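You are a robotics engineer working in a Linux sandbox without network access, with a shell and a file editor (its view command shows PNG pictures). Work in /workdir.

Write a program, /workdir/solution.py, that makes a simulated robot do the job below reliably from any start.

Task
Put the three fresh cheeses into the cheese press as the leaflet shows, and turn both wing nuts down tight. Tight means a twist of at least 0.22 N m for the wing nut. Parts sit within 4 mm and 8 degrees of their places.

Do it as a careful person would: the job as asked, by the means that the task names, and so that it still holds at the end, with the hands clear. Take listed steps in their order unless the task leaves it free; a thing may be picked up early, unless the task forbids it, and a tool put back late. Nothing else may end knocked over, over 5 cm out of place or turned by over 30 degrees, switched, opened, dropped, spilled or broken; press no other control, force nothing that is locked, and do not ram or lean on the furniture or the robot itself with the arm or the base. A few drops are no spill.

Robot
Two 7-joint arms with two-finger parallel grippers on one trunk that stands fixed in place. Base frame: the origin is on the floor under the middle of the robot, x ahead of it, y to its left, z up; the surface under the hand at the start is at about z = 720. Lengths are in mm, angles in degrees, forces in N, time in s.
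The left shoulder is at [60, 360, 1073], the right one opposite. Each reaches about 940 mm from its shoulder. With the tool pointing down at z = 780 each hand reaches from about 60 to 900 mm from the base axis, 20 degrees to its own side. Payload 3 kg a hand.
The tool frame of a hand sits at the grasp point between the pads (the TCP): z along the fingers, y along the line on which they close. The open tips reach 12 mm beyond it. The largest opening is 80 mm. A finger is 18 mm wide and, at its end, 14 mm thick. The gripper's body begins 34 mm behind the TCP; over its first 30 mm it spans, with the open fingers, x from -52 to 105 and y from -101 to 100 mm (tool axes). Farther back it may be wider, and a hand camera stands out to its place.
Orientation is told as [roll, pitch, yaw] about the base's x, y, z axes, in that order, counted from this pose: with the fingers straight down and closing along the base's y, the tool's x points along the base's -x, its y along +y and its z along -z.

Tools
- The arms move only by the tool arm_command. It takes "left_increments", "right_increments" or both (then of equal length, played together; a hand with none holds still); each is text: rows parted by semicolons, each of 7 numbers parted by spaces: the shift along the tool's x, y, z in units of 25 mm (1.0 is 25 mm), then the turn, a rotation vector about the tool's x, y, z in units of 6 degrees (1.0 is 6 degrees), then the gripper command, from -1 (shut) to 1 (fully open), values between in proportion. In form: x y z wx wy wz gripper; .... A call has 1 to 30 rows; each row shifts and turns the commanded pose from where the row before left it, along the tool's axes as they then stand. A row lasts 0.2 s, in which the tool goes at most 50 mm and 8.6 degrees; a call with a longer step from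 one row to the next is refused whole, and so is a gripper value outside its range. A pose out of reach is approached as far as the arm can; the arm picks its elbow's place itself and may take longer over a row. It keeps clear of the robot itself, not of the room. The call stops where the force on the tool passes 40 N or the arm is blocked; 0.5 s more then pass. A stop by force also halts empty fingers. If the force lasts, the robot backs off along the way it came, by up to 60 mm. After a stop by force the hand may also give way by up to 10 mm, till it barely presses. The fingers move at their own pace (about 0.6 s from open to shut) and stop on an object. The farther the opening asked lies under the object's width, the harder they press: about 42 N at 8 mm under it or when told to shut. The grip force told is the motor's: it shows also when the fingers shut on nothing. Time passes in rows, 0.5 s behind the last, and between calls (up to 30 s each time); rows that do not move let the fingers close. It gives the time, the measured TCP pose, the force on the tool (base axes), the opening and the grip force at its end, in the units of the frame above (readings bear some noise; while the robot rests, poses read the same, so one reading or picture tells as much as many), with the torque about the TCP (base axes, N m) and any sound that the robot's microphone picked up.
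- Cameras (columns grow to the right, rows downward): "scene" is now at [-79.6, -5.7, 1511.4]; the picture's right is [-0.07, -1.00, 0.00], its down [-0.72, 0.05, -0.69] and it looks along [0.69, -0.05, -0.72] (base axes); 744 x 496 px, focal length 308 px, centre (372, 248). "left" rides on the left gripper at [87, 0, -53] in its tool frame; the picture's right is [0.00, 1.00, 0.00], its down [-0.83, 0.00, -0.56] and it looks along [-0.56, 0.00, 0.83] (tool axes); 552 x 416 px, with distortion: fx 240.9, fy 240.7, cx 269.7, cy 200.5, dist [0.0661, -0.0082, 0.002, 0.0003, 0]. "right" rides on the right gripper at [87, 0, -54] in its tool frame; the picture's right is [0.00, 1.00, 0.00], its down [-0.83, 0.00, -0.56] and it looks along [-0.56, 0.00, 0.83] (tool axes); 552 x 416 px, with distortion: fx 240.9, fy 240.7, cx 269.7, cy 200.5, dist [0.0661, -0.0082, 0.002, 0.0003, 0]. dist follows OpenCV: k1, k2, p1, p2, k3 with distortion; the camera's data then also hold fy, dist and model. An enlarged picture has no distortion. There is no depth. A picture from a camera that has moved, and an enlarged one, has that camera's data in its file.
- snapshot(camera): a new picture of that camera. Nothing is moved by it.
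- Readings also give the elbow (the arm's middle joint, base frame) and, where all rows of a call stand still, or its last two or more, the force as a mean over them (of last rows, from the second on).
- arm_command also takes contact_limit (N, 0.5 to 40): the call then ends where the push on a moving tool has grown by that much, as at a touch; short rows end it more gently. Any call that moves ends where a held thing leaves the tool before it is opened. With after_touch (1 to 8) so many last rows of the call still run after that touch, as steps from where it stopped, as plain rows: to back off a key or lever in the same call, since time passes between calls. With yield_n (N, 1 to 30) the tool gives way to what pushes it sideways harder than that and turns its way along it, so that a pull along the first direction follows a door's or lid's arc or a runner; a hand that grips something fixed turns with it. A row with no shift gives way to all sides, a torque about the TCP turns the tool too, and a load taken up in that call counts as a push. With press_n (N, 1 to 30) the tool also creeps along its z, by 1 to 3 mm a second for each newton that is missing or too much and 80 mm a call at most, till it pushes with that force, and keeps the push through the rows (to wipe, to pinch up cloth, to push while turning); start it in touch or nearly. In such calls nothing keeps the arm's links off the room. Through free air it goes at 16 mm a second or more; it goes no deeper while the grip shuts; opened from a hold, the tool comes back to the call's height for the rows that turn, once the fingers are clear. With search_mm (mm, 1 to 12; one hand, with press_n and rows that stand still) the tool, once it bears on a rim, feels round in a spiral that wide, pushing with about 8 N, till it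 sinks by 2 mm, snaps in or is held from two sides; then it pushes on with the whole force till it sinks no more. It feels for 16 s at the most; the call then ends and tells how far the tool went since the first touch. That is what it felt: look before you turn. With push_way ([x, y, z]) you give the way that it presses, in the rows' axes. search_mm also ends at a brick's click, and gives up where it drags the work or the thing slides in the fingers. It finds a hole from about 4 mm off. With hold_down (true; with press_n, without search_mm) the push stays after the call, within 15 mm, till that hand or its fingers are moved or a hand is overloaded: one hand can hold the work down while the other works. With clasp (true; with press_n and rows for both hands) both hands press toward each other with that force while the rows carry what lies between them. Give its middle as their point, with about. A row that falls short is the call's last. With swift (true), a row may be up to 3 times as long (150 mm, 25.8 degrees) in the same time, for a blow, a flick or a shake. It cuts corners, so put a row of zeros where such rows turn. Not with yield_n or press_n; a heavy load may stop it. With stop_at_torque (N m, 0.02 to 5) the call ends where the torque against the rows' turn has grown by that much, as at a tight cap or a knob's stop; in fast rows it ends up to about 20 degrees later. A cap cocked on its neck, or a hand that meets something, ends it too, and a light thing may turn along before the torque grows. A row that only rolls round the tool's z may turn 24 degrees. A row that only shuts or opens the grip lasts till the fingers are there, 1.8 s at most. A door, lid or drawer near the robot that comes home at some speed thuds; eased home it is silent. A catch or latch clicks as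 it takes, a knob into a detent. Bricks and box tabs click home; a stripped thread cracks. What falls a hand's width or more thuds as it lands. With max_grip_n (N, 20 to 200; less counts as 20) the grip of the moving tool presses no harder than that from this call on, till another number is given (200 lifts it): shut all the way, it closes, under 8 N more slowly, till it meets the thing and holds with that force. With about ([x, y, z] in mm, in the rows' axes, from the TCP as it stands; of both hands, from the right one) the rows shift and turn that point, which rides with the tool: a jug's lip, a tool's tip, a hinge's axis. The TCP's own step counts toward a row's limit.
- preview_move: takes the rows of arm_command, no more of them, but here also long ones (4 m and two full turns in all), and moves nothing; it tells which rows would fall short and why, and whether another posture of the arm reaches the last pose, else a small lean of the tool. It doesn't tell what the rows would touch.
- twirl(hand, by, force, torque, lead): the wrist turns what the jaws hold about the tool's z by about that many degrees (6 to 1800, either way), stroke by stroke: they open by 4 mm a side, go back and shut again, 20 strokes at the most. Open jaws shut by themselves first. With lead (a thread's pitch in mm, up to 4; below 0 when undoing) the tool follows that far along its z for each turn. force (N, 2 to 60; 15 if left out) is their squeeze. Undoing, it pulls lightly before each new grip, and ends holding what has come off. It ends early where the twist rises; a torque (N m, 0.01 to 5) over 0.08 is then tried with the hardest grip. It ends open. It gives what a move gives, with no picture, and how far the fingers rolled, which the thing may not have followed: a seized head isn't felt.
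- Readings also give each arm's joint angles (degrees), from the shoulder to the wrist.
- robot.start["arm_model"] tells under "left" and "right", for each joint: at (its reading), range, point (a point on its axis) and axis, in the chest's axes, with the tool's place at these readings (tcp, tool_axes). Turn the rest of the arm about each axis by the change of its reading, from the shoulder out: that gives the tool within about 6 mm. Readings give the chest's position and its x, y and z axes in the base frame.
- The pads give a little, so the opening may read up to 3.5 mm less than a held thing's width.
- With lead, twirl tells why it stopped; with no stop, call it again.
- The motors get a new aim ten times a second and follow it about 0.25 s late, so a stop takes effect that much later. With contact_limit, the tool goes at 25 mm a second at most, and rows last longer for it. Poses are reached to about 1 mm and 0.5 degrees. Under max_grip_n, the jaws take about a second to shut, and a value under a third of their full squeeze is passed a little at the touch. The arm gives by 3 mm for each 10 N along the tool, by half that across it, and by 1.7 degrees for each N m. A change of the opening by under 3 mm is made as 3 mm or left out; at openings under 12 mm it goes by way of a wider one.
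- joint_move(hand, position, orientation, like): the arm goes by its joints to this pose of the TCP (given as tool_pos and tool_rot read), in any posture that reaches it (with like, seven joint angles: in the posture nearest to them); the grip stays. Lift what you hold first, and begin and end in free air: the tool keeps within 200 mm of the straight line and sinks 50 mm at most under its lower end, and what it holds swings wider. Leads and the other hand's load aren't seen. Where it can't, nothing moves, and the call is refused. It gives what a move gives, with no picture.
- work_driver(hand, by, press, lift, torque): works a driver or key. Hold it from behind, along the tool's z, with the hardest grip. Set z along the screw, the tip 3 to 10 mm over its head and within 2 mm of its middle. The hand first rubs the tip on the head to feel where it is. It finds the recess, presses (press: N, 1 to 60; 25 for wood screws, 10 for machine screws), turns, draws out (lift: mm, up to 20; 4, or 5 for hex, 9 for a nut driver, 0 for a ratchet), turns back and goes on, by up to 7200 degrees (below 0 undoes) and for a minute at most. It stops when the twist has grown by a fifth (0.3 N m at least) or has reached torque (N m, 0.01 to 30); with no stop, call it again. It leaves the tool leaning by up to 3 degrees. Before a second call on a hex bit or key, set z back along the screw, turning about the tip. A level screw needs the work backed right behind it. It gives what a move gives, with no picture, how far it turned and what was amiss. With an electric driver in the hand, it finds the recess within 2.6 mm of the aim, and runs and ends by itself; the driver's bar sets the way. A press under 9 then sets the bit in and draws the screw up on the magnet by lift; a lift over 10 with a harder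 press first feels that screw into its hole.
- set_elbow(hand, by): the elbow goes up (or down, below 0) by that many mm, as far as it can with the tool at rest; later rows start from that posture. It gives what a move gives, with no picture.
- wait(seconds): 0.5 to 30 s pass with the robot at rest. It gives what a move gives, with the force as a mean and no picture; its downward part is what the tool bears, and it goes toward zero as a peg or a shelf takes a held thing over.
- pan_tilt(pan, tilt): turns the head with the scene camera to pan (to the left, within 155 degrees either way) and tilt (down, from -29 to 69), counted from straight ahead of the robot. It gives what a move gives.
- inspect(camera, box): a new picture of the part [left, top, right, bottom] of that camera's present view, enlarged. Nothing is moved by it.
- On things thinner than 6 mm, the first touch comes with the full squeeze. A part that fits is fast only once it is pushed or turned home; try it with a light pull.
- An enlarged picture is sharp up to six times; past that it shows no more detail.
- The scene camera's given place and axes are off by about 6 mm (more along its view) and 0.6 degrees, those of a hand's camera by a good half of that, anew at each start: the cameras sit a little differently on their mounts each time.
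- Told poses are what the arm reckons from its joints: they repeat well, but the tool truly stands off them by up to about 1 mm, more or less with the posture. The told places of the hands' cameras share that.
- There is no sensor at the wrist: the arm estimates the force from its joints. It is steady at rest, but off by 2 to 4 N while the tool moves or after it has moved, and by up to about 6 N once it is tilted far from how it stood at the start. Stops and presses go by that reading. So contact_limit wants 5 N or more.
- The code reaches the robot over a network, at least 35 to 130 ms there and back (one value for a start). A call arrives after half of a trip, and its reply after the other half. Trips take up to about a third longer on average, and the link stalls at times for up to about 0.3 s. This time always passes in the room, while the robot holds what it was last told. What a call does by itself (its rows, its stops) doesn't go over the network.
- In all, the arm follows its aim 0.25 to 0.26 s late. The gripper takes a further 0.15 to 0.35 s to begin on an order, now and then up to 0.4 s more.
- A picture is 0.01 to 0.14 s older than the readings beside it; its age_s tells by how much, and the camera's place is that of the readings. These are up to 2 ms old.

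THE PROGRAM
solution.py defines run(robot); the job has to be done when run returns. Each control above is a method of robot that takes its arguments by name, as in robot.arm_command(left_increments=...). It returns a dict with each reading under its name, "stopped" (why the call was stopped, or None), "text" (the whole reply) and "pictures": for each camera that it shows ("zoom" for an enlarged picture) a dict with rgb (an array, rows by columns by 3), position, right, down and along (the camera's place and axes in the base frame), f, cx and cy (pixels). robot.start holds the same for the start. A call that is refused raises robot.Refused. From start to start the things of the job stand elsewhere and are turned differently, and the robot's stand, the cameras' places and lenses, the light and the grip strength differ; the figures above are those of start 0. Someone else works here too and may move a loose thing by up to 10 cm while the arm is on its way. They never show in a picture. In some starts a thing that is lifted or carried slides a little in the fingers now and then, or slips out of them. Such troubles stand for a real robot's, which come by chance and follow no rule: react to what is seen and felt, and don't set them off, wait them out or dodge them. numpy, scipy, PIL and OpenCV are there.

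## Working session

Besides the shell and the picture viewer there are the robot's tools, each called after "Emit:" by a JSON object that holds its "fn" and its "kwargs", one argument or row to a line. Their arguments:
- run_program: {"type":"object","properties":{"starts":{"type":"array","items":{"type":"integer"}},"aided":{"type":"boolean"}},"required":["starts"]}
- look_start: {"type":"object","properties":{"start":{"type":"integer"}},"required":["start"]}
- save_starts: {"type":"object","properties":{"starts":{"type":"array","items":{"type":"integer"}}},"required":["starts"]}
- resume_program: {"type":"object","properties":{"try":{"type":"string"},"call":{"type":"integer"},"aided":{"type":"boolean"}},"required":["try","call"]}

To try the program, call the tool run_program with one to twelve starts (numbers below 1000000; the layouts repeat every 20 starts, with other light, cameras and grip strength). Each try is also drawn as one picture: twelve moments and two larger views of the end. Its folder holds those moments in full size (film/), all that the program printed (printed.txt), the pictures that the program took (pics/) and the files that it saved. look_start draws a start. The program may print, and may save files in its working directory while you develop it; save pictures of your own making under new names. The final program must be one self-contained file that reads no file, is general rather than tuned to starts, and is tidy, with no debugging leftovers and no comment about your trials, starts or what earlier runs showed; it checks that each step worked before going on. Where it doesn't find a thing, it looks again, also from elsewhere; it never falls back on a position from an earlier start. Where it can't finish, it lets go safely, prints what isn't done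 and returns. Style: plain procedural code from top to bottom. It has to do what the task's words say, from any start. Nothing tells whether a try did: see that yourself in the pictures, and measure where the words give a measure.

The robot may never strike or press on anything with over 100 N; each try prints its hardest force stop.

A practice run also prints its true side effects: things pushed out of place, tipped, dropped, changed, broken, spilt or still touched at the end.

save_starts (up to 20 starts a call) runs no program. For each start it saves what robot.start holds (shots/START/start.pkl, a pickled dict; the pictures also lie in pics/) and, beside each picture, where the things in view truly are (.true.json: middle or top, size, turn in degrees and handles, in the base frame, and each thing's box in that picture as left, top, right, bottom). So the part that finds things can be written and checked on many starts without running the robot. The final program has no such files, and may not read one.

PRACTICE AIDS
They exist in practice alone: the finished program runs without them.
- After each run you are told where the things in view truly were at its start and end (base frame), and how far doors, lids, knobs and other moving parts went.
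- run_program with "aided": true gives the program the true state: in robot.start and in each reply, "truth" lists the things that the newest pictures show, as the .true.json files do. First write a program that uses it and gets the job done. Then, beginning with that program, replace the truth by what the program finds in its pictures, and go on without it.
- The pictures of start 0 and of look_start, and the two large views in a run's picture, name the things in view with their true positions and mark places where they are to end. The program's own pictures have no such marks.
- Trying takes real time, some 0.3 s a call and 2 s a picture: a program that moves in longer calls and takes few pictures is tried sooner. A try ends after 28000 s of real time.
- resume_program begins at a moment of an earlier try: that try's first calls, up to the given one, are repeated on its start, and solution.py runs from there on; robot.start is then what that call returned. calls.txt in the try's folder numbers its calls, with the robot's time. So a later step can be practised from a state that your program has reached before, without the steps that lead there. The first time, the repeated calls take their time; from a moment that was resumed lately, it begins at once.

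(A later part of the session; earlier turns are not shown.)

```bash
cd /workdir && sed -n 1020,1500p solution.py
```

```text
        rough, _ = search("bed", picture_of("scene", bed.pose[:3, 3], 330), bed.pose[:2, 3], (120, 120))
        pose, score = fit_bed(rough, bed_views(rough), 40)
    if score < 0.2:
        raise Trouble("the bed of the press is not in sight")
    move_bed(pose)


def find_beam(point):
    """Looks from both sides for the beam, however it lies around a point, and then closely at its ends."""
    spot, views = np.array([*point[:2], world.table + 30]), []
    for hand in HANDS:
        park(OTHER[hand])
        views.append(look(hand, spot, 260, 380, np.array([-0.4, 0.3 * SIDE[hand], 1])))
    poses = stances("beam") + stances("beam", True)[::2]
    rough, _ = best(refine("beam", pose, views, (10, 10, 10, 3, 0.1, 3), spans=COARSE, axes=pose)
                    for view, floor in product(views, (-16, 30, 95))
                    for _, pose in scan("beam", poses, view, spot, (100, 100), 70, 1.4, floor)[:5])
    views = [view for y in RODS for view in look_twice(apply(rough, (0, 0.85 * y, 9)), 65, 210)]
    flat = [shift((*rough[:2, 3], world.table + floor)) @ turn(heading(rough[:3, 0]) * Z) for floor in (0, 10, 22)]
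    askew, score = best(refine("beam", shift(up * Z) @ rough @ turn(tip * X), views, (4, 4, 4, 3, 4, 2), axes=rough)
                        for up, tip in product((0, -6, 6), (0, 3, -3)))
    pose, score = best([(askew, score - 0.06)] + [refine("beam", start, views, level(4, 2)) for start in flat])
    if score < 0.38:
        raise Trouble("the beam is not in sight")
    world.things.append(make_thing("beam", respin("beam", pose, pose)))


def move_bed(pose):
    change = pose @ inv(the("bed").pose)
    for thing in world.things:
        if thing.placed or thing.kind == "bed":
            thing.pose = change @ thing.pose


def missing():
    return [kind for kind in PARTS if len(things_of(kind)) < PARTS[kind]]


def take_stock(views, fallen, least):
    """Adds the missing parts that these pictures show."""
    for kind in missing():
        found = [sighting for view in views for sighting in sightings(kind, [view], 125, fallen)]
        for merit, pose in sorted(found, key=lambda sighting: -sighting[0]):
            if merit > least and kind in missing() and not taken(kind, pose):
                world.things.append(make_thing(kind, respin(kind, pose, pose)))


def tile(spot):
    hand = nearer_hand(spot)
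    park(OTHER[hand])
    view = look(hand, spot, 135, 320)
    view.spot = spot
    return view


def survey():
    """Looks over the board and the table around it until all parts are found."""
    spots = [(-90, 440), (90, 440), (90, 230), (-90, 230), (-120, 0),
             (-90, -230), (90, -230), (90, -440), (-90, -440)]
    views = [tile(apply(world.middle, (x, y, 25))) for x, y in spots]
    board = the("board")
    board.pose, _ = refine("board", board.pose, views, level(4, 1))
    take_stock(views, False, 0.72)
    take_stock(views, True, 0.62)


def find_on_press(kind, point):
    """Looks from two sides for a part that may have dropped into a seat, or onto the press at any height."""
    spot = np.array([*point[:2], world.table + 80])
    views, found = look_twice(spot, 115, 280), []
    for y in RECESSES if kind in SEAT else ():
        pose = the("bed").pose @ shift((0, y, SEAT[kind]))
        if not taken(kind, pose):
            pose, score = refine(kind, pose, views, (2, 2, 2, 4, 4, 4))
            found.append((0.35 + score, pose))
    for pair, floor in product((views, views[::-1]), range(35, 156, 20)):
        pair[0].spot = spot
        found += sightings(kind, pair, 75, True, floor)
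    merit, pose = max(found, key=lambda sighting: sighting[0], default=(0, None))
    if merit > 0.8:
        world.things.append(make_thing(kind, respin(kind, pose, pose)))


def over_bed(point, margin=0):
    return (np.abs(apply(inv(the("bed").pose), point)[:2]) < (48 + margin, 148 + margin)).all()


def find_again(kind, point):
    """Looks for a missing part around the place where it was, and then everywhere."""
    spot, bed = np.array([*point[:2], world.table + 25]), the("bed").pose
    if over_bed(spot, 15):
        find_on_press(kind, apply(bed, np.clip(apply(inv(bed), spot)[1], -100, 100) * Y))
    for offset in (0 * X, -90 * X + 90 * Y, -90 * X - 90 * Y, 90 * X):
        if kind in missing():
            take_stock([tile(spot + offset)], True, 0.66)
    if kind in missing():
        survey()
    for y in (-80, 80):
        if kind in missing():
            find_on_press(kind, apply(bed, y * Y))


def respin(kind, pose, like):
    """Of the poses in which a shape looks the same, the one nearest to another pose."""
    if kind in ("cheese", "beam") and pose[:3, 2] @ (Z - 0.5 * X + 0.2 * like[:3, 2]) < 0:
        pose = pose @ turn_about(HEIGHT[kind] / 2 * Z, 180 * X)
    spin = heading((inv(pose) @ like)[:3, 0])
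    return pose @ turn((180 * round(spin / 180) if kind in ("beam", "nut") else spin) * Z)


def drop_to_rest(kind, pose):
    """How far a part is over the table or the board, wherever it comes nearest."""
    points = apply(inv(the("board").pose), apply(pose, fixed_edges(kind)[:, :3]))
    over = ((points[:, None, :2] > BOARD_BOXES[:, 0, :2] + 1.5) & (points[:, None, :2] < BOARD_BOXES[:, 1, :2] - 1.5))
    return (points[:, 2] - (over.all(2) * BOARD_BOXES[:, 1, 2]).max(1)).min()


def examine(thing, views):
    """Measures from close by how a loose part lies."""
    kind, centre = thing.kind, middle(thing.kind, thing.pose)
    known = kind == "beam" or kind == "nut" and len(views) == 1
    spread = (2, 2, 0.1, 0.5, 0.5, 2) if known else (4, 4, 4, 8, 8, 8)
    pose, score = refine(kind, thing.pose, views, spread, [thing])
    if not known and (score < 0.6 or len(views) > 1):
        floor = centre[2] - middle(kind, stances(kind)[0])[2] - world.table
        poses = resting_at(kind, centre, True, floor * (floor > 20))
        pose, score = best([(pose, score), best_fit(kind, poses, views, 20, spread, [thing], 8)])
    if score < (0.36 if known and kind == "nut" else 0.45):
        lose(thing, f"a {kind} is not where it was")
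    if kind == "nut" and not known and abs(drop_to_rest(kind, pose)) < 4.5:
        pose = shift(-drop_to_rest(kind, pose) * Z) @ pose
    thing.pose = respin(kind, pose, thing.pose)


def look_twice(point, radius, distance):
    """Two pictures of a point from either side, by the nearer hand."""
    hand = nearer_hand(point)
    park(OTHER[hand])
    inward = heading(SHOULDER[hand] - point)
    return [look(hand, point, radius, distance, Z + 0.65 * bearing(inward + side)) for side in (50, -50)]


def study(thing):
    radius = RADIUS[thing.kind]
    examine(thing, look_twice(middle(thing.kind, thing.pose), radius + 14, radius + 136))


# ---------------------------------------------------------------- choosing a grip
# A hold is the tool's pose in the frame of a part. A place is a seat on a base thing.

OPEN_BY, LET_GO_BY, STAND_OFF = 15, 10, 70
HUB_TO_EDGE = 6.9
ACROSS = turn(-90 * Z) @ DOWN
HUB = turn(-22.5 * Z) @ shift(15 * Z) @ DOWN


def make_place(base, offset, entry=0.0, floor=0.0, spin_step=15, leaning=False):
    """Above the seat, the part first meets the base at entry, and the fingers have to stay over floor."""
    return SimpleNamespace(base=base, offset=offset, entry=entry, floor=floor, spin_step=spin_step, leaning=leaning)


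def seat(place):
    return place.base.pose @ place.offset


def cheapest_first(options):
    return sorted((option for option in options if np.isfinite(option[0])), key=lambda option: option[0])


def both_ways(*angles):
    return sorted({side * angle for angle in angles for side in (1, -1)})


def rolled(nut):
    """By how many degrees one wing of a lying nut points up; a little counts as none."""
    return wrap(heading(nut.pose[2, :3]) - 90, 180) * (abs(nut.pose[2, 0]) > 0.16)


def tip_holds(nut, tilt):
    """The best few holds across the wings' tips from one direction: the pads cover the tips and clear the ground."""
    frame, found = shift(14 * Z) @ turn(np.clip(rolled(nut), -24, 24) * Z) @ turn(tilt * X) @ ACROSS, []
    if 180 - lean(nut.pose @ frame) > STEEPEST:
        return []
    fingers = np.vstack([hand_skin(40 + OPEN_BY)[0] - back * Z for back in (0, 1.2, 2.4)])
    for x, z in product(both_ways(0, 1.5, 3, 4.5, 6), np.arange(2, 10.1, 0.5)):
        hold = frame @ shift((-x, 0, -z))
        along, _, deep = apply(inv(hold), [(21, 0, 14), (-21, 0, 14)]).T
        gap = gaps_around(apply(nut.pose @ hold, fingers), [nut]).min()
        margins = np.array([9.5 - abs(along).max(), 12 - deep.max(), gap + 1])
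        if margins.min() > 1.4:
            found.append((4 * np.exp(-margins / 1.5).sum(), hold, 40))
    return cheapest_first(found)[:6:2]


def nut_holds(nut):
    """Holds on the hub's faces, across the wings' tips, across the hub from its foot, and on one wing.

    A nut with one wing on the ground tends to roll out of a hold on its tips, so that is the last resort for it.
    """
    found = []
    for face, roll, skew in product((90, -90), both_ways(0, 10, 15, 20, 25), both_ways(0, 4, 8, 12, 16)):
        frame = shift(5.5 * Z) @ turn(roll * Z) @ turn((face + skew) * X) @ DOWN
        found += [(0.7 + abs(roll) / 25 + abs(skew) / 12, frame @ shift(-max(14.6, 13.9 + abs(roll) / 9) * Z), 11)]
    if not (rolled(nut) and any(ways_to_pick(hand, nut, hold, width) for _, hold, width in found for hand in HANDS)):
        for tilt in both_ways(0, 20, 35, 45, 55, 67, 78, 90, 102, 115, 135, 160, 180):
            found += tip_holds(nut, tilt)
    found += [(2.0, turn(tilt * Y) @ shift(4 * Z) @ DOWN, 18) for tilt in both_ways(160, 180)]
    for end, tilt in product((1, -1), (-20, 0, 20, 40, 60, 90, 120)):
        frame = shift((16 * end, 0, 16 - max(tilt, 0) / 25)) @ turn(end * tilt * Y) @ DOWN
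        found += [(1.0, frame @ shift((-3 * end * (tilt > 100), 0, -8)), 2 * WING_HALF)]
    return [option for option in found if nut.pose[2, :3] @ option[1][:3, 2] < -0.45]


def holds(thing, final):
    """The ways to hold a part, as (drawback, hold, width): those that bring it to its seat, or all."""
    if thing.kind == "nut":
        return [(0, HUB, 17)] if final else nut_holds(thing)
    if thing.kind == "beam":
        ways = product(both_ways(0, 47, 100, 120, 135), both_ways(0, 6, 12, 18), (5.5, 14.5))
        return [(abs(slant) / 10 + abs(y) / 120 + up / 5, shift((0, y, 9)) @ turn(slant * Y) @ shift(up * Z) @ ACROSS,
                 32 + abs(slant) // 6) for y, slant, up in ([(47, 0, 5.5)] if final else ways)]
    width, heights = {"mould": (60, (52, 40)), "cheese": (51, (37, 27)), "follower": (24, (35, 28))}[thing.kind]
    ways = [(height, tilt, width) for height in heights for tilt in (0, 12, 25, 40, 55)]
    if not final:
        ways += [(heights[1], tilt, width) for tilt in (70, 90)]
        ways += [(15 if thing.kind == "mould" else 5, tilt, 2 * GIRTH[thing.kind]) for tilt in (115, 135, 160)]
    return [(tilt / 80 + 0.8 * (height < heights[0]), shift(height * Z) @ turn(tip * Y) @ DOWN, width)
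            for height, tilt, width in ways for tip in both_ways(tilt)]


def release_pose(place, hold, width):
    """Where the tool lets go of a part: as near to its seat as the fingers get."""
    pose = seat(place) @ hold
    lowest = apply(pose, hand_skin(round(width + LET_GO_BY))[0])[:, 2].min() - seat(place)[2, 3]
    return shift(max(0, place.floor - lowest) * Z) @ pose


def put_cost(hand, place, hold, width, ignore):
    """The cost of the pose in which a part is let go; it is higher where something blocks the camera's sight."""
    if place.leaning and abs(width - 11) > 3:
        return np.inf
    pose = release_pose(place, hold, width)
    cost = pose_cost(hand, pose, width + LET_GO_BY, ignore) + abs(wrap(lean(place.offset), 90)) / 25
    if np.isfinite(cost) and place.base.kind != "board":
        sight = apply(pose, np.linspace(0.4, 0.9, 9)[:, None] * world.mount[hand][:3, 3])
        cost += 1.5 * np.exp(-max(0, gaps_around(sight, ignore).min()) / 8)
    return cost


def ways_to_put(hand, hold, width, places, ignore=()):
    """(cost, place, hold) for each way to bring a part with this hold to one of the places."""
    spun = [(place, turn(spin * Z) @ hold) for place in places for spin in range(0, 360, place.spin_step)]
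    return cheapest_first((put_cost(hand, place, hold, width, ignore), place, hold) for place, hold in spun)


def ways_to_pick(hand, thing, hold, width):
    if thing.kind == "nut":
        spun = [hold, hold @ turn(180 * Z)]
    else:
        spun = [turn(spin * Z) @ hold for spin in range(0, 360, 180 if thing.kind == "beam" else 15)]
    return cheapest_first((pose_cost(hand, thing.pose @ hold, width + OPEN_BY, [thing]), hold) for hold in spun)


def clear_approach(hand, thing, hold, width):
    """Whether the fingers have room on their way to a part, and to close on it."""
    pose = thing.pose @ hold
    return (gaps_around(apply(pose, hand_skin(round(width))[0]), [thing]).min() > -1
            and all(np.isfinite(pose_cost(hand, pose @ shift(-back * Z), width + OPEN_BY, [thing]))
                    for back in np.linspace(15, STAND_OFF, 4)))


def choose(things, places):
    """The easiest (hand, thing, hold, width) with which one of the things gets to one of the places, or None."""
    starts, options = [], []
    for thing in things if places else ():
        for (drawback, hold, width), hand in product(holds(thing, places[0].base.kind != "board"), HANDS):
            starts += [(drawback + cost, hand, thing, spun, width)
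                       for cost, spun in ways_to_pick(hand, thing, hold, width)[:3]]
    for cost, hand, thing, hold, width in cheapest_first(starts)[:300]:
        if len(options) < 16 and clear_approach(hand, thing, hold, width):
            options = cheapest_first(options + [
                (cost + more, release_pose(place, last, width), hand, thing, hold, width)
                for more, place, last in ways_to_put(hand, hold, width, places, [thing])[:1]])
    for _, release, hand, thing, hold, width in options:
        pose = thing.pose @ hold
        park(OTHER[hand])
        if in_reach(hand, [shift(120 * Z) @ pose, pose, shift(120 * Z) @ release, release]):
            return hand, thing, hold, width
    return None


# ---------------------------------------------------------------- picking and putting

def squeeze_gently(hand, width):
    """Holds a cheese with a few newtons, so that it keeps no dent."""
    asked = width - 1.4
    for attempt in range(3):
        if attempt:
            set_jaws(hand, width + 4)
        set_jaws(hand, asked)
        squeeze = command("wait", seconds=0.8)[hand + "_finger_force"]
        if squeeze > 2.8:
            break
        asked -= (4 - squeeze) / 4.5


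def grip(hand, thing, width):
    """Shuts the fingers on a part, and notes how it then sits between them."""
    if thing.kind == "cheese":
        squeeze_gently(hand, width)
    else:
        set_jaws(hand, 0, 35)
        command("wait", seconds=0.8)
    if abs(opening(hand) - width) > 6 or not squeezing(hand):
        set_jaws(hand, width + OPEN_BY)
        move(hand, tool(hand) @ shift(-STAND_OFF * Z), 12)
        lose(thing, f"the fingers have missed the {thing.kind}")
    grasp = inv(tool(hand)) @ thing.pose
    if abs(grasp[1, 2]) < 0.1:
        grasp = turn_about(apply(grasp, HEIGHT[thing.kind] / 2 * Z),
                           turn_between(grasp[:3, 2], unit(grasp[:3, 2] * (1, 0, 1)))) @ grasp
        grasp[1, 3] = 0
    thing.hand, thing.grasp = hand, grasp


def fit_load(hand, views):
    """Measures how the held part sits in the fingers."""
    load, frame, fits = load_of(hand), tool(hand), []
    loose = load.kind == "nut" and abs(load.grasp[1, 1]) < 0.8
    spread = (2, 1, 2, 6, 6, 6) if loose else (2, 0.3, 2, 0.5, 4, 0.5)
    slips = [*product((0, 5, -5, 10, 16, 22), (0, 10, -10)), *product((0, 7, 14), both_ways(25, 40, 55, 70, 85))]
    for sag, swing in slips:
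        start = frame @ turn(swing * Y) @ inv(frame) @ shift(-sag * Z) @ frame @ load.grasp
        if abs(swing) > 10:
            start, _ = refine(load.kind, start, views, np.multiply(spread, 2), [load], COARSE, frame)
        fits.append(refine(load.kind, start, views, spread, [load], axes=frame))
        if fits[0][1] > 0.6 or abs(swing) > 10 and best(fits)[1] > 0.55:
            break
    pose, score = max(fits, key=lambda fit: fit[1] - min(norm((fit[0] - load.pose)[:3, 3]), 20) / 100)
    if score > 0.45:
        load.pose, load.grasp = pose, inv(frame) @ pose
    return score


def look_at_load(hand):
    load = load_of(hand)
    if load.kind == "beam":
        views = [picture_of(hand, apply(tool(hand), (x, 0, -4)), radius) for x, radius in ((80, 16), (30, 200))]
    else:
        views = [picture_of(hand, middle(load.kind, load.pose) - 10 * Z, RADIUS[load.kind] + 15)]
    return views[0], fit_load(hand, views)


def still_fits(hand, thing, hold):
    """Looks at a part from where the hand stands; returns whether the hold is still good for it."""
    expected = thing.pose @ hold
    examine(thing, [picture_of(hand, middle(thing.kind, thing.pose), RADIUS[thing.kind] + 20)])
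    change = inv(expected) @ thing.pose @ hold
    return (norm(change[:3, 3]) < 10 and norm(turn_of(change)) < 8
            and np.isfinite(pose_cost(hand, thing.pose @ hold, opening(hand), [thing], -0.7)))


def reach_for(hand, thing, pose):
    """Brings the open fingers around a part; for a wing tip on the ground, they feel their way further down."""
    settle(hand, pose @ shift(-25 * Z))
    if move(hand, pose, 2.5, contact_limit=6):
        if norm((tool(hand) - pose)[:3, 3]) > 3.5:
            move(hand, pose @ shift(-STAND_OFF * Z), 15)
            lose(thing, f"the fingers meet something on their way to the {thing.kind}")
        move(hand, shift(0.6 * Z) @ tool(hand))
    if thing.kind == "nut" and rolled(thing) and opening(hand) > 45:
        move(hand, shift(-2.5 * Z) @ pose, 0.8, contact_limit=6)


def pick(things, places):
    """Lifts the thing that is easiest to bring to one of the places; returns the hand, or None if none is."""
    for _ in range(4):
        choice = choose(things, places)
        if choice is None:
            return None
        hand, thing, hold, width = choice
        set_jaws(hand, width + OPEN_BY)
        travel(hand, thing.pose @ hold @ shift(-STAND_OFF * Z))
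        if still_fits(hand, thing, hold):
            move(hand, thing.pose @ hold @ shift(-26 * Z), 15)
            if still_fits(hand, thing, hold):
                break
            move(hand, tool(hand) @ shift((26 - STAND_OFF) * Z), 15)
    else:
        raise Trouble(f"the {thing.kind} is seen differently at each look")
    reach_for(hand, thing, thing.pose @ hold)
    grip(hand, thing, width)
    move(hand, shift(25 * Z) @ tool(hand), 8)
    check_load(hand)
    look_at_load(hand)
    return hand


def fit_base(base, view):
    """Corrects the place of the bed or a mould by a close picture."""
    starts = [base.pose, slide(base.kind, [base.pose], view, 8)[0][1]]
    pose, score = best(refine(base.kind, start, [view], level(2, 0.05), [base]) for start in starts)
    if score < 0.2:
        raise Trouble(f"the {base.kind} is not where it was")
    if score > 0.6 or score > 0.45 and norm((pose - base.pose)[:3, 3]) < 2.5:
        base.pose = pose


def fit_rods(views, spread):
    """Corrects the place of the bed by close pictures of its rods; returns whether they show them well."""
    bed = the("bed")
    starts = [bed.pose] + [shift(2.5 * bearing(way)) @ bed.pose for way in range(0, 360, 60)]
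    fits = [refine("rods", start, views, spread, [bed]) for start in starts]
    pose, score = fits[0] if fits[0][1] > 0.55 else best(fits)
    if score > 0.5:
        move_bed(shift((bed.pose - pose)[2, 3] * Z) @ pose)
    return score > 0.5


def line_up(hand, place, hold):
    """Holds the part just over its place; returns the pose in which to let go of it."""
    load = load_of(hand)
    spin = hold @ load.grasp

    def poses():
        held = spin @ inv(load.grasp)
        return shift((place.entry + 9) * Z) @ seat(place) @ held, release_pose(place, held, opening(hand))

    if place.base.kind == "bed" and load.kind == "beam":
        travel(hand, shift(place.base.pose[:3, :3] @ (-40, 0, -26)) @ poses()[0])
        views = [picture_of(hand, apply(place.base.pose, (0, y, ROD_TOP - 8)), 14) for y in RODS]
        if not fit_rods(views, (2, 2, 1, 0.001, 0.001, 0.5)):
            raise Trouble("the rods are not where they were")
        move(hand, shift(28 * Z) @ tool(hand), 10)
    if place.base.kind == "bed" and load.kind == "nut":
        travel(hand, shift(14 * Z) @ poses()[0])
        if not fit_rods([picture_of(hand, apply(seat(place), place.entry * Z), 25)], level(2, 0.001)):
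            raise Trouble("the rod is not where it was")
    travel(hand, poses()[0])
    for _ in range(3):
        view, score = look_at_load(hand)
        if norm(turn_of(inv(tool(hand)) @ poses()[0])) > 25 or score < 0.35 and place.base.kind != "board":
            raise Trouble(f"the {load.kind} has shifted in the fingers")
        if place.base.kind == "board":
            return poses()[1]
        if load.kind in ("beam", "nut"):
            fit_rods([view], level(1, 0.001))
        else:
            fit_base(place.base, view)
        hover, release = poses()
        change = inv(tool(hand)) @ hover
        settle(hand, hover)
        if norm(change[:3, 3]) < 2 and norm(turn_of(change)) < 2:
            break
    return release


def feel_for_edge(hand, release):
    """Feels for the board's edge with the hub of the held nut; returns the pose of release, corrected by that."""
    board = the("board")
    inward = board.pose[:3, 0]
    move(hand, shift(4 * Z) @ release, 2.5)
    touched = move(hand, shift(4 * Z + (HUB_TO_EDGE + 5) * inward) @ release, 1, contact_limit=5)
    error = (tool(hand) - release)[:3, 3] @ inward - HUB_TO_EDGE
    if touched and abs(error) < 4.5:
        board.pose, release = shift(error * inward) @ board.pose, shift(error * inward) @ release
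    settle(hand, shift(4 * Z) @ release)
    return release


def let_go(hand):
    load_of(hand).hand = None
    set_jaws(hand, min(80, opening(hand) + LET_GO_BY))
    command("wait", seconds=0.5)
    move(hand, shift(60 * Z) @ tool(hand), 12)


def way_to(hand, places):
    """The easiest (place, hold) that the arm reaches with what it holds, or None."""
    for _, place, hold in ways_to_put(hand, inv(load_of(hand).grasp), opening(hand), places)[:12]:
        hover = shift((place.entry + 9) * Z) @ seat(place) @ hold
```

```bash
cd /workdir && sed -n 1500,2002p solution.py
```

```text
        hover = shift((place.entry + 9) * Z) @ seat(place) @ hold
        if in_reach(hand, route(hand, hover) + [release_pose(place, hold, opening(hand))]):
            return place, hold
    return None


def put(hand, places):
    """Lowers the held part onto the easiest of the places and lets go; returns whether it has."""
    load = load_of(hand)
    for _ in range(3):
        way = way_to(hand, places)
        if way is None:
            break
        release = line_up(hand, *way)
        if way[0].leaning:
            release = feel_for_edge(hand, release)
        hover, expected = tool(hand), release @ load.grasp
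        move(hand, release, 2.5, contact_limit=7)
        check_load(hand)
        if way[0].base.kind != "board":
            look_at_load(hand)
        if way[0].base.kind == "board" or load.pose[2, 3] - expected[2, 3] < 3.5:
            let_go(hand)
            load.pose = respin(load.kind, seat(way[0]), load.pose)
            return True
        move(hand, hover, 5)
    return False


def free_spots(thing):
    """The best few free spots, in the board's frame: roomy ones that both hands reach."""
    board, spots = the("board"), []
    rows = (-160,) if thing.kind == "beam" else (-150, -70, 0, 70) if thing.kind == "nut" else (-70, -35, 0, 35, 70)
    foot = (fixed_edges("beam") if thing.kind == "beam" else ring(30, 0))[:, :3] * (1, 1, 0)
    for x, y in product(rows, range(-380, 381, 20)):
        offset = shift((x, y, 0 if x < -140 else 12 if x < 20 and y < -130 else 10))
        pose = board.pose @ offset
        points = apply(pose, foot + 6 * Z)
        room = gaps_around(points + 12 * Z, [thing, board])[1:].min(initial=40)
        if gaps_around(points, [thing]).min() > 3 and room > 12 and norm((pose - thing.pose)[:2, 3]) > 15:
            far = max(norm(pose[:2, 3] - SHOULDER[hand][:2]) for hand in HANDS)
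            spots.append((far / 5 - min(room, 40), offset))
    return [offset for _, offset in cheapest_first(spots)[:12:4]]


def standing_places(thing):
    """Free places for a part to stand; it may be set down a little tipped, and then drops onto its foot."""
    board, spots = the("board"), free_spots(thing)
    if thing.kind == "beam":
        return [make_place(board, spot, floor=2, spin_step=180) for spot in spots]
    girth, tips = GIRTH[thing.kind], (0, 12, 24) + (33,) * (thing.kind == "nut")
    return [make_place(board, spot @ shift(girth * np.sin(np.radians(tip)) * Z) @ turn(tip * Y), floor=2 - tip / 3)
            for spot, tip in product(spots, tips)]


def leaning_places(nut):
    """Free places for a nut to lean on the board's front edge, with its foot on the table and its wings level.

    It is laid there by the hub's faces, and can then be taken by the wings' tips and stood up.
    """
    board, places = the("board"), []
    for y in SIDE[nearer_hand(nut.pose[:3, 3])] * np.array([200, 260, 320, 380]):
        offset = shift((-123 - HUB_TO_EDGE, y, -1)) @ turn(81 * Y) @ shift(-9 * X) @ turn(90 * Z)
        if gaps_around(apply(board.pose, ring(32, 20, y)[:, :3] - 120 * X), [nut, board]).min() > 15:
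            places.append(make_place(board, offset, floor=-6, spin_step=180, leaning=True))
    return places


def lying_places(thing, tips=(90, 120)):
    """Free places for a part to lie, tipped over toward the robot."""
    places, kind = [], thing.kind
    for spot, yaw, tip in product(free_spots(thing)[:2], (-120, -90, -60), tips if kind in PARTS else ()):
        tipped = turn(yaw * Z) @ turn(tip * X) @ shift(-HEIGHT[kind] / 3 * Z)
        lying = shift((-1 - apply(tipped, fixed_edges(kind)[:, :3])[:, 2].min()) * Z) @ tipped
        places.append(make_place(the("board"), spot @ lying, 0, 2 - lying[2, 3], 180 if kind == "nut" else 15))
    return places


def places_aside(thing):
    """The places to set a part down in, from the best way for it to rest to the worst."""
    yield standing_places(thing)
    if thing.kind == "nut":
        yield leaning_places(thing)
    yield lying_places(thing)
    yield lying_places(thing, (180,))


# ---------------------------------------------------------------- the steps of the leaflet

def beyond_reach(bed):
    """By how much the farther rod stands too far for a hand that points straight down."""
    rods = [apply(bed, y * Y) for y in RODS]
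    return max(norm((rod - SHOULDER[nearer_hand(rod)])[:2]) for rod in rods) - 785


def clear_beam_away():
    """Lays the beam in front of the board, while there is still room for the hand between it and the press."""
    beam = the("beam")
    if gap_to(the("bed"), beam.pose[:3, 3]) < 105:
        hand = pick([beam], standing_places(beam))
        if hand:
            set_aside(hand)


def draw_bed_near():
    """Slides the empty bed a little on its board, if a rod is out of reach."""
    bed = the("bed")
    if beyond_reach(bed.pose) < 3:
        return
    rim = np.vstack([outline([(48, 148, z), (-48, 148, z), (-48, -148, z), (48, -148, z)], 5) for z in (8, 20, 32)])
    options = []
    for x, y, yaw in product(range(0, -41, -5), range(-30, 31, 10), range(-10, 11, 2)):
        goal = shift((x, y, 0)) @ bed.pose @ turn(yaw * Z)
        way = norm((goal - world.bed_start)[:2, 3])
        if way < 42 and gaps_around(apply(goal, rim[:, :3]), [bed]).min() > 5:
            options.append((max(beyond_reach(goal), -10) + way / 6 + abs(yaw) / 3, goal))
    grips = cheapest_first((pose_cost(hand, bed.pose @ hold, 30), hand, hold) for hand in HANDS
                           for hold in (shift((-39.5, 0, BED_TOP + 8)) @ turn(yaw * Z) @ DOWN for yaw in (90, -90)))
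    if not options or not grips:
        raise Trouble("the bed cannot be drawn within reach")
    goal, (_, hand, hold) = cheapest_first(options)[0][1], grips[0]
    park(OTHER[hand])
    set_jaws(hand, 30)
    travel(hand, shift(30 * Z) @ bed.pose @ hold)
    fit_base(bed, picture_of(hand, apply(bed.pose, BED_TOP * Z), 70))
    move(hand, bed.pose @ hold, 4, contact_limit=8)
    set_jaws(hand, 0)
    move(hand, goal @ inv(bed.pose) @ tool(hand), 2.5)
    set_jaws(hand, 28)
    move(hand, shift(60 * Z) @ tool(hand), 12)
    bed.pose = goal
    find_bed_again()


def place_for(kind, y):
    """The seat of a part, at the recess or the rod that lies y along the bed."""
    bed = the("bed")
    if kind == "mould":
        return make_place(bed, shift((0, y, RECESS_FLOOR)), BED_TOP - RECESS_FLOOR)
    if kind == "beam":
        return make_place(bed, shift(BEAM_SEAT * Z), ROD_TOP - BEAM_SEAT, -20, 180)
    if kind == "nut":
        return make_place(bed, shift((0, y, NUT_SEAT)), ROD_TOP - NUT_SEAT)
    mould = min(things_of("mould", True), key=lambda mould: norm(mould.pose[:3, 3] - apply(bed.pose, y * Y)))
    height = SEAT[kind] - SEAT["mould"]
    return make_place(mould, shift(height * Z), HEIGHT["mould"] - height, HEIGHT["mould"] - height + 2.5)


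def lower_and_let_go(hand):
    move(hand, shift((world.table + 13 - tool(hand)[2, 3]) * Z) @ tool(hand), 5, contact_limit=6)
    let_go(hand)


def set_aside(hand):
    """Puts the held part on a free spot; if it sits badly in the fingers, it is set down however it comes to lie."""
    load = load_of(hand)
    if not any(put(hand, places) for places in places_aside(load)):
        for spot in free_spots(load)[:1]:
            travel(hand, shift(apply(the("board").pose @ spot, 110 * Z)) @ DOWN)
        lower_and_let_go(hand)
        lose(load, f"the {load.kind} sat badly in the fingers")


def awkwardness(part, point):
    """How hard a part would be to get at if it lay at a point: hemmed in, far off or near the table's edge."""
    others = [thing for thing in world.things if thing is not part and thing.kind != "board" and not thing.placed]
    hemmed = sum(max(0, 70 - gap_to(thing, np.append(point[:2], world.table + 20))) for thing in others)
    far = min(norm((point - SHOULDER[hand])[:2]) for hand in HANDS)
    return hemmed + max(0, far - 680) / 2 + 2 * max(0, -150 - apply(inv(world.middle), point)[0])


def pushes(part, way, length):
    """(cost, hand, first pose) for the ways in which the shut fingertips can push a part along a direction."""
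    centre, tips, found = middle(part.kind, part.pose), hand_skin(0)[0], []
    ground = apply(part.pose, fixed_edges(part.kind)[:, :3])[:, 2].min()
    swings = [0 * Z] + [swing * bearing(side) for swing in (15, 30, 45) for side in range(0, 360, 45)]
    for swing, yaw, aside in product(swings, range(0, 360, 45), (0, 10, -10)):
        pose = shift(centre + aside * np.cross(Z, way)) @ turn(swing) @ turn((heading(way) + yaw) * Z) @ DOWN
        pose = shift((ground + 3 - apply(pose, tips)[:, 2].min()) * Z) @ pose
        while (gap := gap_to(part, apply(pose, tips)).min()) < 5:
            pose = shift((gap - 7) * way) @ pose
        for hand in HANDS:
            cost = abs(aside) / 10 + max(0, -5 * pose[:3, 2] @ way)
            for step in (0 * Z, length * way, length / 2 * way, 35 * Z, 70 * Z):
                cost += pose_cost(hand, shift(step) @ pose, 0, [part]) if np.isfinite(cost) else 0
            found.append((cost, hand, pose))
    return cheapest_first(found)


def nudge(part, length=40):
    """Pushes a part that no grip gets at towards more room."""
    points, centre = apply(part.pose, inner_points(part.kind)) + 2 * Z, middle(part.kind, part.pose)
    options = []
    for way in map(bearing, range(0, 360, 30)):
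        if all(gaps_around(points + step * way, [part]).min() > 0 for step in range(10, length, 10)):
            drawback = awkwardness(part, centre + length * way)
            options += [(drawback + cost / 3, hand, pose, way) for cost, hand, pose in pushes(part, way, length)[:2]]
    for _, hand, pose, way in cheapest_first(options):
        park(OTHER[hand])
        if in_reach(hand, [shift(70 * Z) @ pose, pose, shift(length * way) @ pose]):
            set_jaws(hand, 0, 20)
            travel(hand, shift(35 * Z) @ pose)
            if not move(hand, pose, 4, contact_limit=7):
                move(hand, shift(length * way) @ pose, 3, contact_limit=8)
            move(hand, shift(60 * Z - 8 * way) @ tool(hand), 12)
            lose(part, f"no grip gets at the {part.kind}, so it was pushed into the open")


def fetch(kind, place):
    """Lifts a loose part with a hold that brings it to its place; one that has dropped on the press comes first.

    A part that lies awkwardly is first stood on a free spot, or at least laid there, and gripped anew.
    """
    parts = [part for part in things_of(kind, False) if over_bed(part.pose[:3, 3])] or things_of(kind, False)
    if not parts:
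        raise Trouble(f"no loose {kind} is left")
    plain = [part for part in parts if part.kind != "nut" and lean(part.pose) < 25]
    hand = pick(plain, [place])
    if hand:
        return hand
    part = min(parts, key=lambda part: lean(part.pose))
    for _ in range(8):
        if part.kind != "beam":
            study(part)
        hand = pick([part], [place])
        if hand:
            return hand
        hand = next(filter(None, (pick([part], places) for places in places_aside(part))), None)
        if hand is None:
            break
        set_aside(hand)
    nudge(part)
    raise Trouble(f"no {part.kind} can be brought to its place")


def on_seat(kind, pose, seated):
    x, y, z = (pose - seated)[:3, 3]
    return np.hypot(x, y) < 6 and abs(z) < 3.5 and lean(pose) < {"mould": 4, "beam": 3}.get(kind, 9)


def sits_right(hand, part):
    """Whether the pictures show a part on its seat; if not, it is taken to be where they show it."""
    kind, seated, centre = part.kind, part.pose, middle(part.kind, part.pose)
    views = [picture_of(hand, centre, RADIUS[kind] + 20)]
    for side in (40, -40, None):
        raised = [shift(up * Z) @ seated for up in ((0,) if len(views) == 1 else range(0, 61, 6))]
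        pose, score = best(refine(kind, start, views, (2, 2, 2, 4, 4, 4), [part]) for start in raised)
        if score > 0.4 and on_seat(kind, pose, seated):
            return True
        if side:
            way = Z + 0.5 * bearing(heading(SHOULDER[hand] - centre) + side)
            views.append(look(hand, centre, RADIUS[kind] + 30, 130 + RADIUS[kind], way))
    if score < 0.4:
        lose(part, f"the {kind} is not seen on its seat")
    part.pose = pose
    return False


def put_in(kind, y=0):
    """Brings a mould, a cheese, a follower or the beam to its seat, unless one has dropped into it."""
    place = place_for(kind, y)
    for part, recess in product(things_of(kind, False), RECESSES):
        part.placed |= on_seat(kind, part.pose, seat(place_for(kind, recess)))
    if any(norm((part.pose - seat(place))[:3, 3]) < 10 for part in things_of(kind, True)):
        return
    hand = fetch(kind, place)
    part = load_of(hand)
    if not put(hand, [place]):
        raise Trouble(f"the {kind} does not go down to its seat")
    part.placed = sits_right(hand, part)
    if not part.placed:
        raise Trouble(f"the {kind} does not sit right")


# ---------------------------------------------------------------- screwing the wing nuts

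PITCH, PAST_WINGS, LOOSE_HEIGHT = 1.25, 52, 1.2
TWIST = 0.5


def roll_tool(hand, by, step=22.5, **options):
    """Turns the tool about its own axis, clockwise as seen from above; returns why it stopped early, or None."""
    count = max(1, int(np.ceil(abs(by) / step)))
    poses = [turn(by * row / count * Z) for row in range(count + 1)]
    return command("arm_command", **rows_along(hand, poses), **options)["stopped"]


def roll_left(hand, pose):
    """How far the wrist can still turn clockwise."""
    return attitude(hand, pose)[2] + WRIST_TRAVEL - 20


def wound_back(hand, pose, spin_step):
    """The pose, spun about its axis so that it leaves the wrist the most room to turn clockwise."""
    spun = [pose @ turn(spin * Z) for spin in range(0, 360, spin_step)]
    return max(spun, key=lambda pose: roll_left(hand, pose) * (roll_left(hand, pose) < 2 * WRIST_TRAVEL - 38))


def over_seat(nut):
    return apply(inv(the("bed").pose), nut.pose[:3, 3])[2] - NUT_SEAT


def on_rod(nut, place):
    return norm((nut.pose - seat(place))[:2, 3]) < 4 and -4 < over_seat(nut) < place.entry + 1


def centre_on_rod(nut, place):
    spin = heading((inv(seat(place)) @ nut.pose)[:3, 0])
    nut.pose = seat(place) @ shift(over_seat(nut) * Z) @ turn(spin * Z)


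def catch_thread(hand, place):
    """Sets the held nut on a rod and turns it until a light pull no longer lifts it; returns whether it is fast."""
    nut = load_of(hand)
    for _ in range(3):
        if not on_rod(nut, place):
            pose = wound_back(hand, seat(place) @ inv(nut.grasp), 10)
            move(hand, line_up(hand, place, inv(seat(place)) @ pose), 1.5, contact_limit=5)
        for _ in range(3):
            if over_seat(nut) > 9:
                roll_tool(hand, 30, 6, press_n=4)
        if over_seat(nut) > 11:
            roll_tool(hand, 0, press_n=8, search_mm=3)
        if over_seat(nut) < 11:
            roll_tool(hand, roll_left(hand, tool(hand)), 15, press_n=4, stop_at_torque=TWIST)
        check_load(hand)
        if move(hand, shift(18 * Z) @ tool(hand), 1, contact_limit=6) and over_seat(nut) < 11:
            return True
    return False


def take_hub(hand, nut):
    """Opens past the wings, winds the wrist back and grips the nut's hub, with the fingers just behind its wings."""
    pose = wound_back(hand, nut.pose @ HUB, 180)
    if opening(hand) < PAST_WINGS - 3:
        set_jaws(hand, PAST_WINGS)
    back = roll_left(hand, tool(hand)) - roll_left(hand, pose)
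    if abs(back) > 8:
        roll_tool(hand, back)
    move(hand, pose, 5, contact_limit=10)
    set_jaws(hand, 0, 35)
    if not squeezing(hand) or opening(hand) > 24:
        leave_nut(hand)
        raise Trouble("the fingers have missed the nut's hub")


def leave_nut(hand):
    set_jaws(hand, PAST_WINGS)
    move(hand, shift(50 * Z) @ tool(hand), 12)


def stroke(hand, nut, most, step, **options):
    """Grips a nut anew and turns it on; returns how far the hand went, and whether the twist stopped it."""
    take_hub(hand, nut)
    before = tool(hand)
    stopped = roll_tool(hand, min(most, roll_left(hand, before)), step, stop_at_torque=TWIST, **options)
    turned = roll_left(hand, before) - roll_left(hand, tool(hand))
    followed = max(0, turned - 12) if stopped else turned
    nut.pose = nut.pose @ shift(-PITCH * followed / 360 * Z) @ turn(-followed * Z)
    return turned, bool(stopped)


def run_down(hand, nut):
    """Spins a nut down to just over the beam."""
    while over_seat(nut) > LOOSE_HEIGHT:
        if stroke(hand, nut, 180, 22.5, press_n=3)[1]:
            break


def see_on_rod(hand, nut):
    """Brings the open hand over a nut on its rod, and measures how high the nut stands and how it is turned."""
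    park(OTHER[hand])
    set_jaws(hand, PAST_WINGS)
    travel(hand, shift(40 * Z) @ wound_back(hand, nut.pose @ HUB, 180))
    views, spread = [picture_of(hand, middle("nut", nut.pose), 42)], (2, 2, 1.5, 0.1, 0.1, 5)
    poses = [nut.pose @ turn(spin * Z) for spin in both_ways(*range(0, 91, 10))]
    pose, score = best([best_fit("nut", poses, views, 12, spread, [nut])]
                       + [refine("nut", start, views, spread, [nut]) for start in poses[7:-7]])
    if score < 0.45:
        raise Trouble("the nut is not seen on its rod")
    nut.pose = pose


def start_nut(y):
    """Brings a nut onto a rod, unless one has dropped onto it, and spins it down."""
    place = place_for("nut", y)
    if any(on_rod(nut, place) for nut in things_of("nut", True)):
        return
    nut = next((nut for nut in things_of("nut", False) if on_rod(nut, place) and lean(nut.pose) < 20), None)
    if nut:
        hand = nearer_hand(nut.pose[:3, 3])
        centre_on_rod(nut, place)
        see_on_rod(hand, nut)
        take_hub(hand, nut)
        nut.hand, nut.grasp = hand, inv(tool(hand)) @ nut.pose
    else:
        hand = fetch("nut", place)
        nut = load_of(hand)
    if not catch_thread(hand, place):
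        raise Trouble("the nut does not take the thread")
    look_at_load(hand)
    move_bed(shift((nut.pose - seat(place))[:3, 3] * (1, 1, 0)) @ the("bed").pose)
    centre_on_rod(nut, place)
    nut.hand, nut.placed = None, True
    run_down(hand, nut)
    leave_nut(hand)


def tighten():
    """Turns the nuts down by turns, until neither gives way to the twist any more."""
    firm = 0
    for nut in sorted(things_of("nut"), key=lambda nut: nut.pose[1, 3]) * 10:
        hand = nearer_hand(nut.pose[:3, 3])
        see_on_rod(hand, nut)
        if over_seat(nut) > LOOSE_HEIGHT + 1:
            run_down(hand, nut)
        turned, stopped = stroke(hand, nut, 120, 4)
        firm = firm + 1 if stopped and turned < 24 and over_seat(nut) < 3 else 0
        if not stopped:
            stroke(hand, nut, 120, 4)
        leave_nut(hand)
        if firm == 2:
            return
    raise Trouble("the nuts do not come tight")


# ---------------------------------------------------------------- the job

def get_ready():
    for hand in HANDS:
        park(hand)
    for hand in HANDS:
        calibrate(hand)
    find_press()
    find_leaflet()
    world.bed_start = the("bed").pose


def find_parts():
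    survey()
    if missing():
        raise Trouble(f"a {missing()[0]} is not in sight")


def recover(setbacks):
    """Empties the hands and looks for whatever has gone astray; after several setbacks, also for the press."""
    for hand in HANDS:
        if load_of(hand):
            check_load(hand)
            set_aside(hand)
    for hand in HANDS:
        park(hand)
        set_jaws(hand, 80)
    if things_of("leaflet"):
        if setbacks % 3 == 0:
            find_bed_again()
        if not things_of("beam"):
            find_beam(world.lost_at)
        for kind in missing():
            find_again(kind, world.lost_at)
        if missing():
            raise Trouble(f"a {missing()[0]} is not in sight")


def withdraw(hand):
    """Sets down what the hand still holds, and takes the hand clear of the press."""
    try:
        if load_of(hand):
            lower_and_let_go(hand)
        park(hand)
    except Trouble as trouble:
        print(trouble)


def plan():
    """The steps of the job, as (name, action)."""
    steps = [("find the press", get_ready), ("find the parts", find_parts),
             ("clear the beam away", clear_beam_away), ("draw the bed near", draw_bed_near)]
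    steps += [(f"put the {where} {kind} in", partial(put_in, kind, y)) for kind in ("mould", "cheese", "follower")
              for where, y in (("right", RECESSES[0]), ("left", RECESSES[2]), ("middle", RECESSES[1]))]
    steps += [("put the beam on", partial(put_in, "beam"))]
    steps += [(f"start the {where} nut", partial(start_nut, y)) for where, y in zip(("right", "left"), RODS)]
    return steps + [("tighten the nuts", tighten)]


def run(robot):
    begin(robot)
    steps, setbacks = plan(), 0
    while steps and setbacks < 10:
        try:
            if setbacks:
                recover(setbacks)
            steps[0][1]()
            steps, setbacks = steps[1:], 0
        except Trouble as trouble:
            print(f"{steps[0][0]}: {trouble}")
            setbacks += 1
    for hand in HANDS:
        withdraw(hand)
    if steps:
        print("Not done: " + ", ".join(name for name, _ in steps))
    else:
        print("The press is filled and both nuts are tight.")
```

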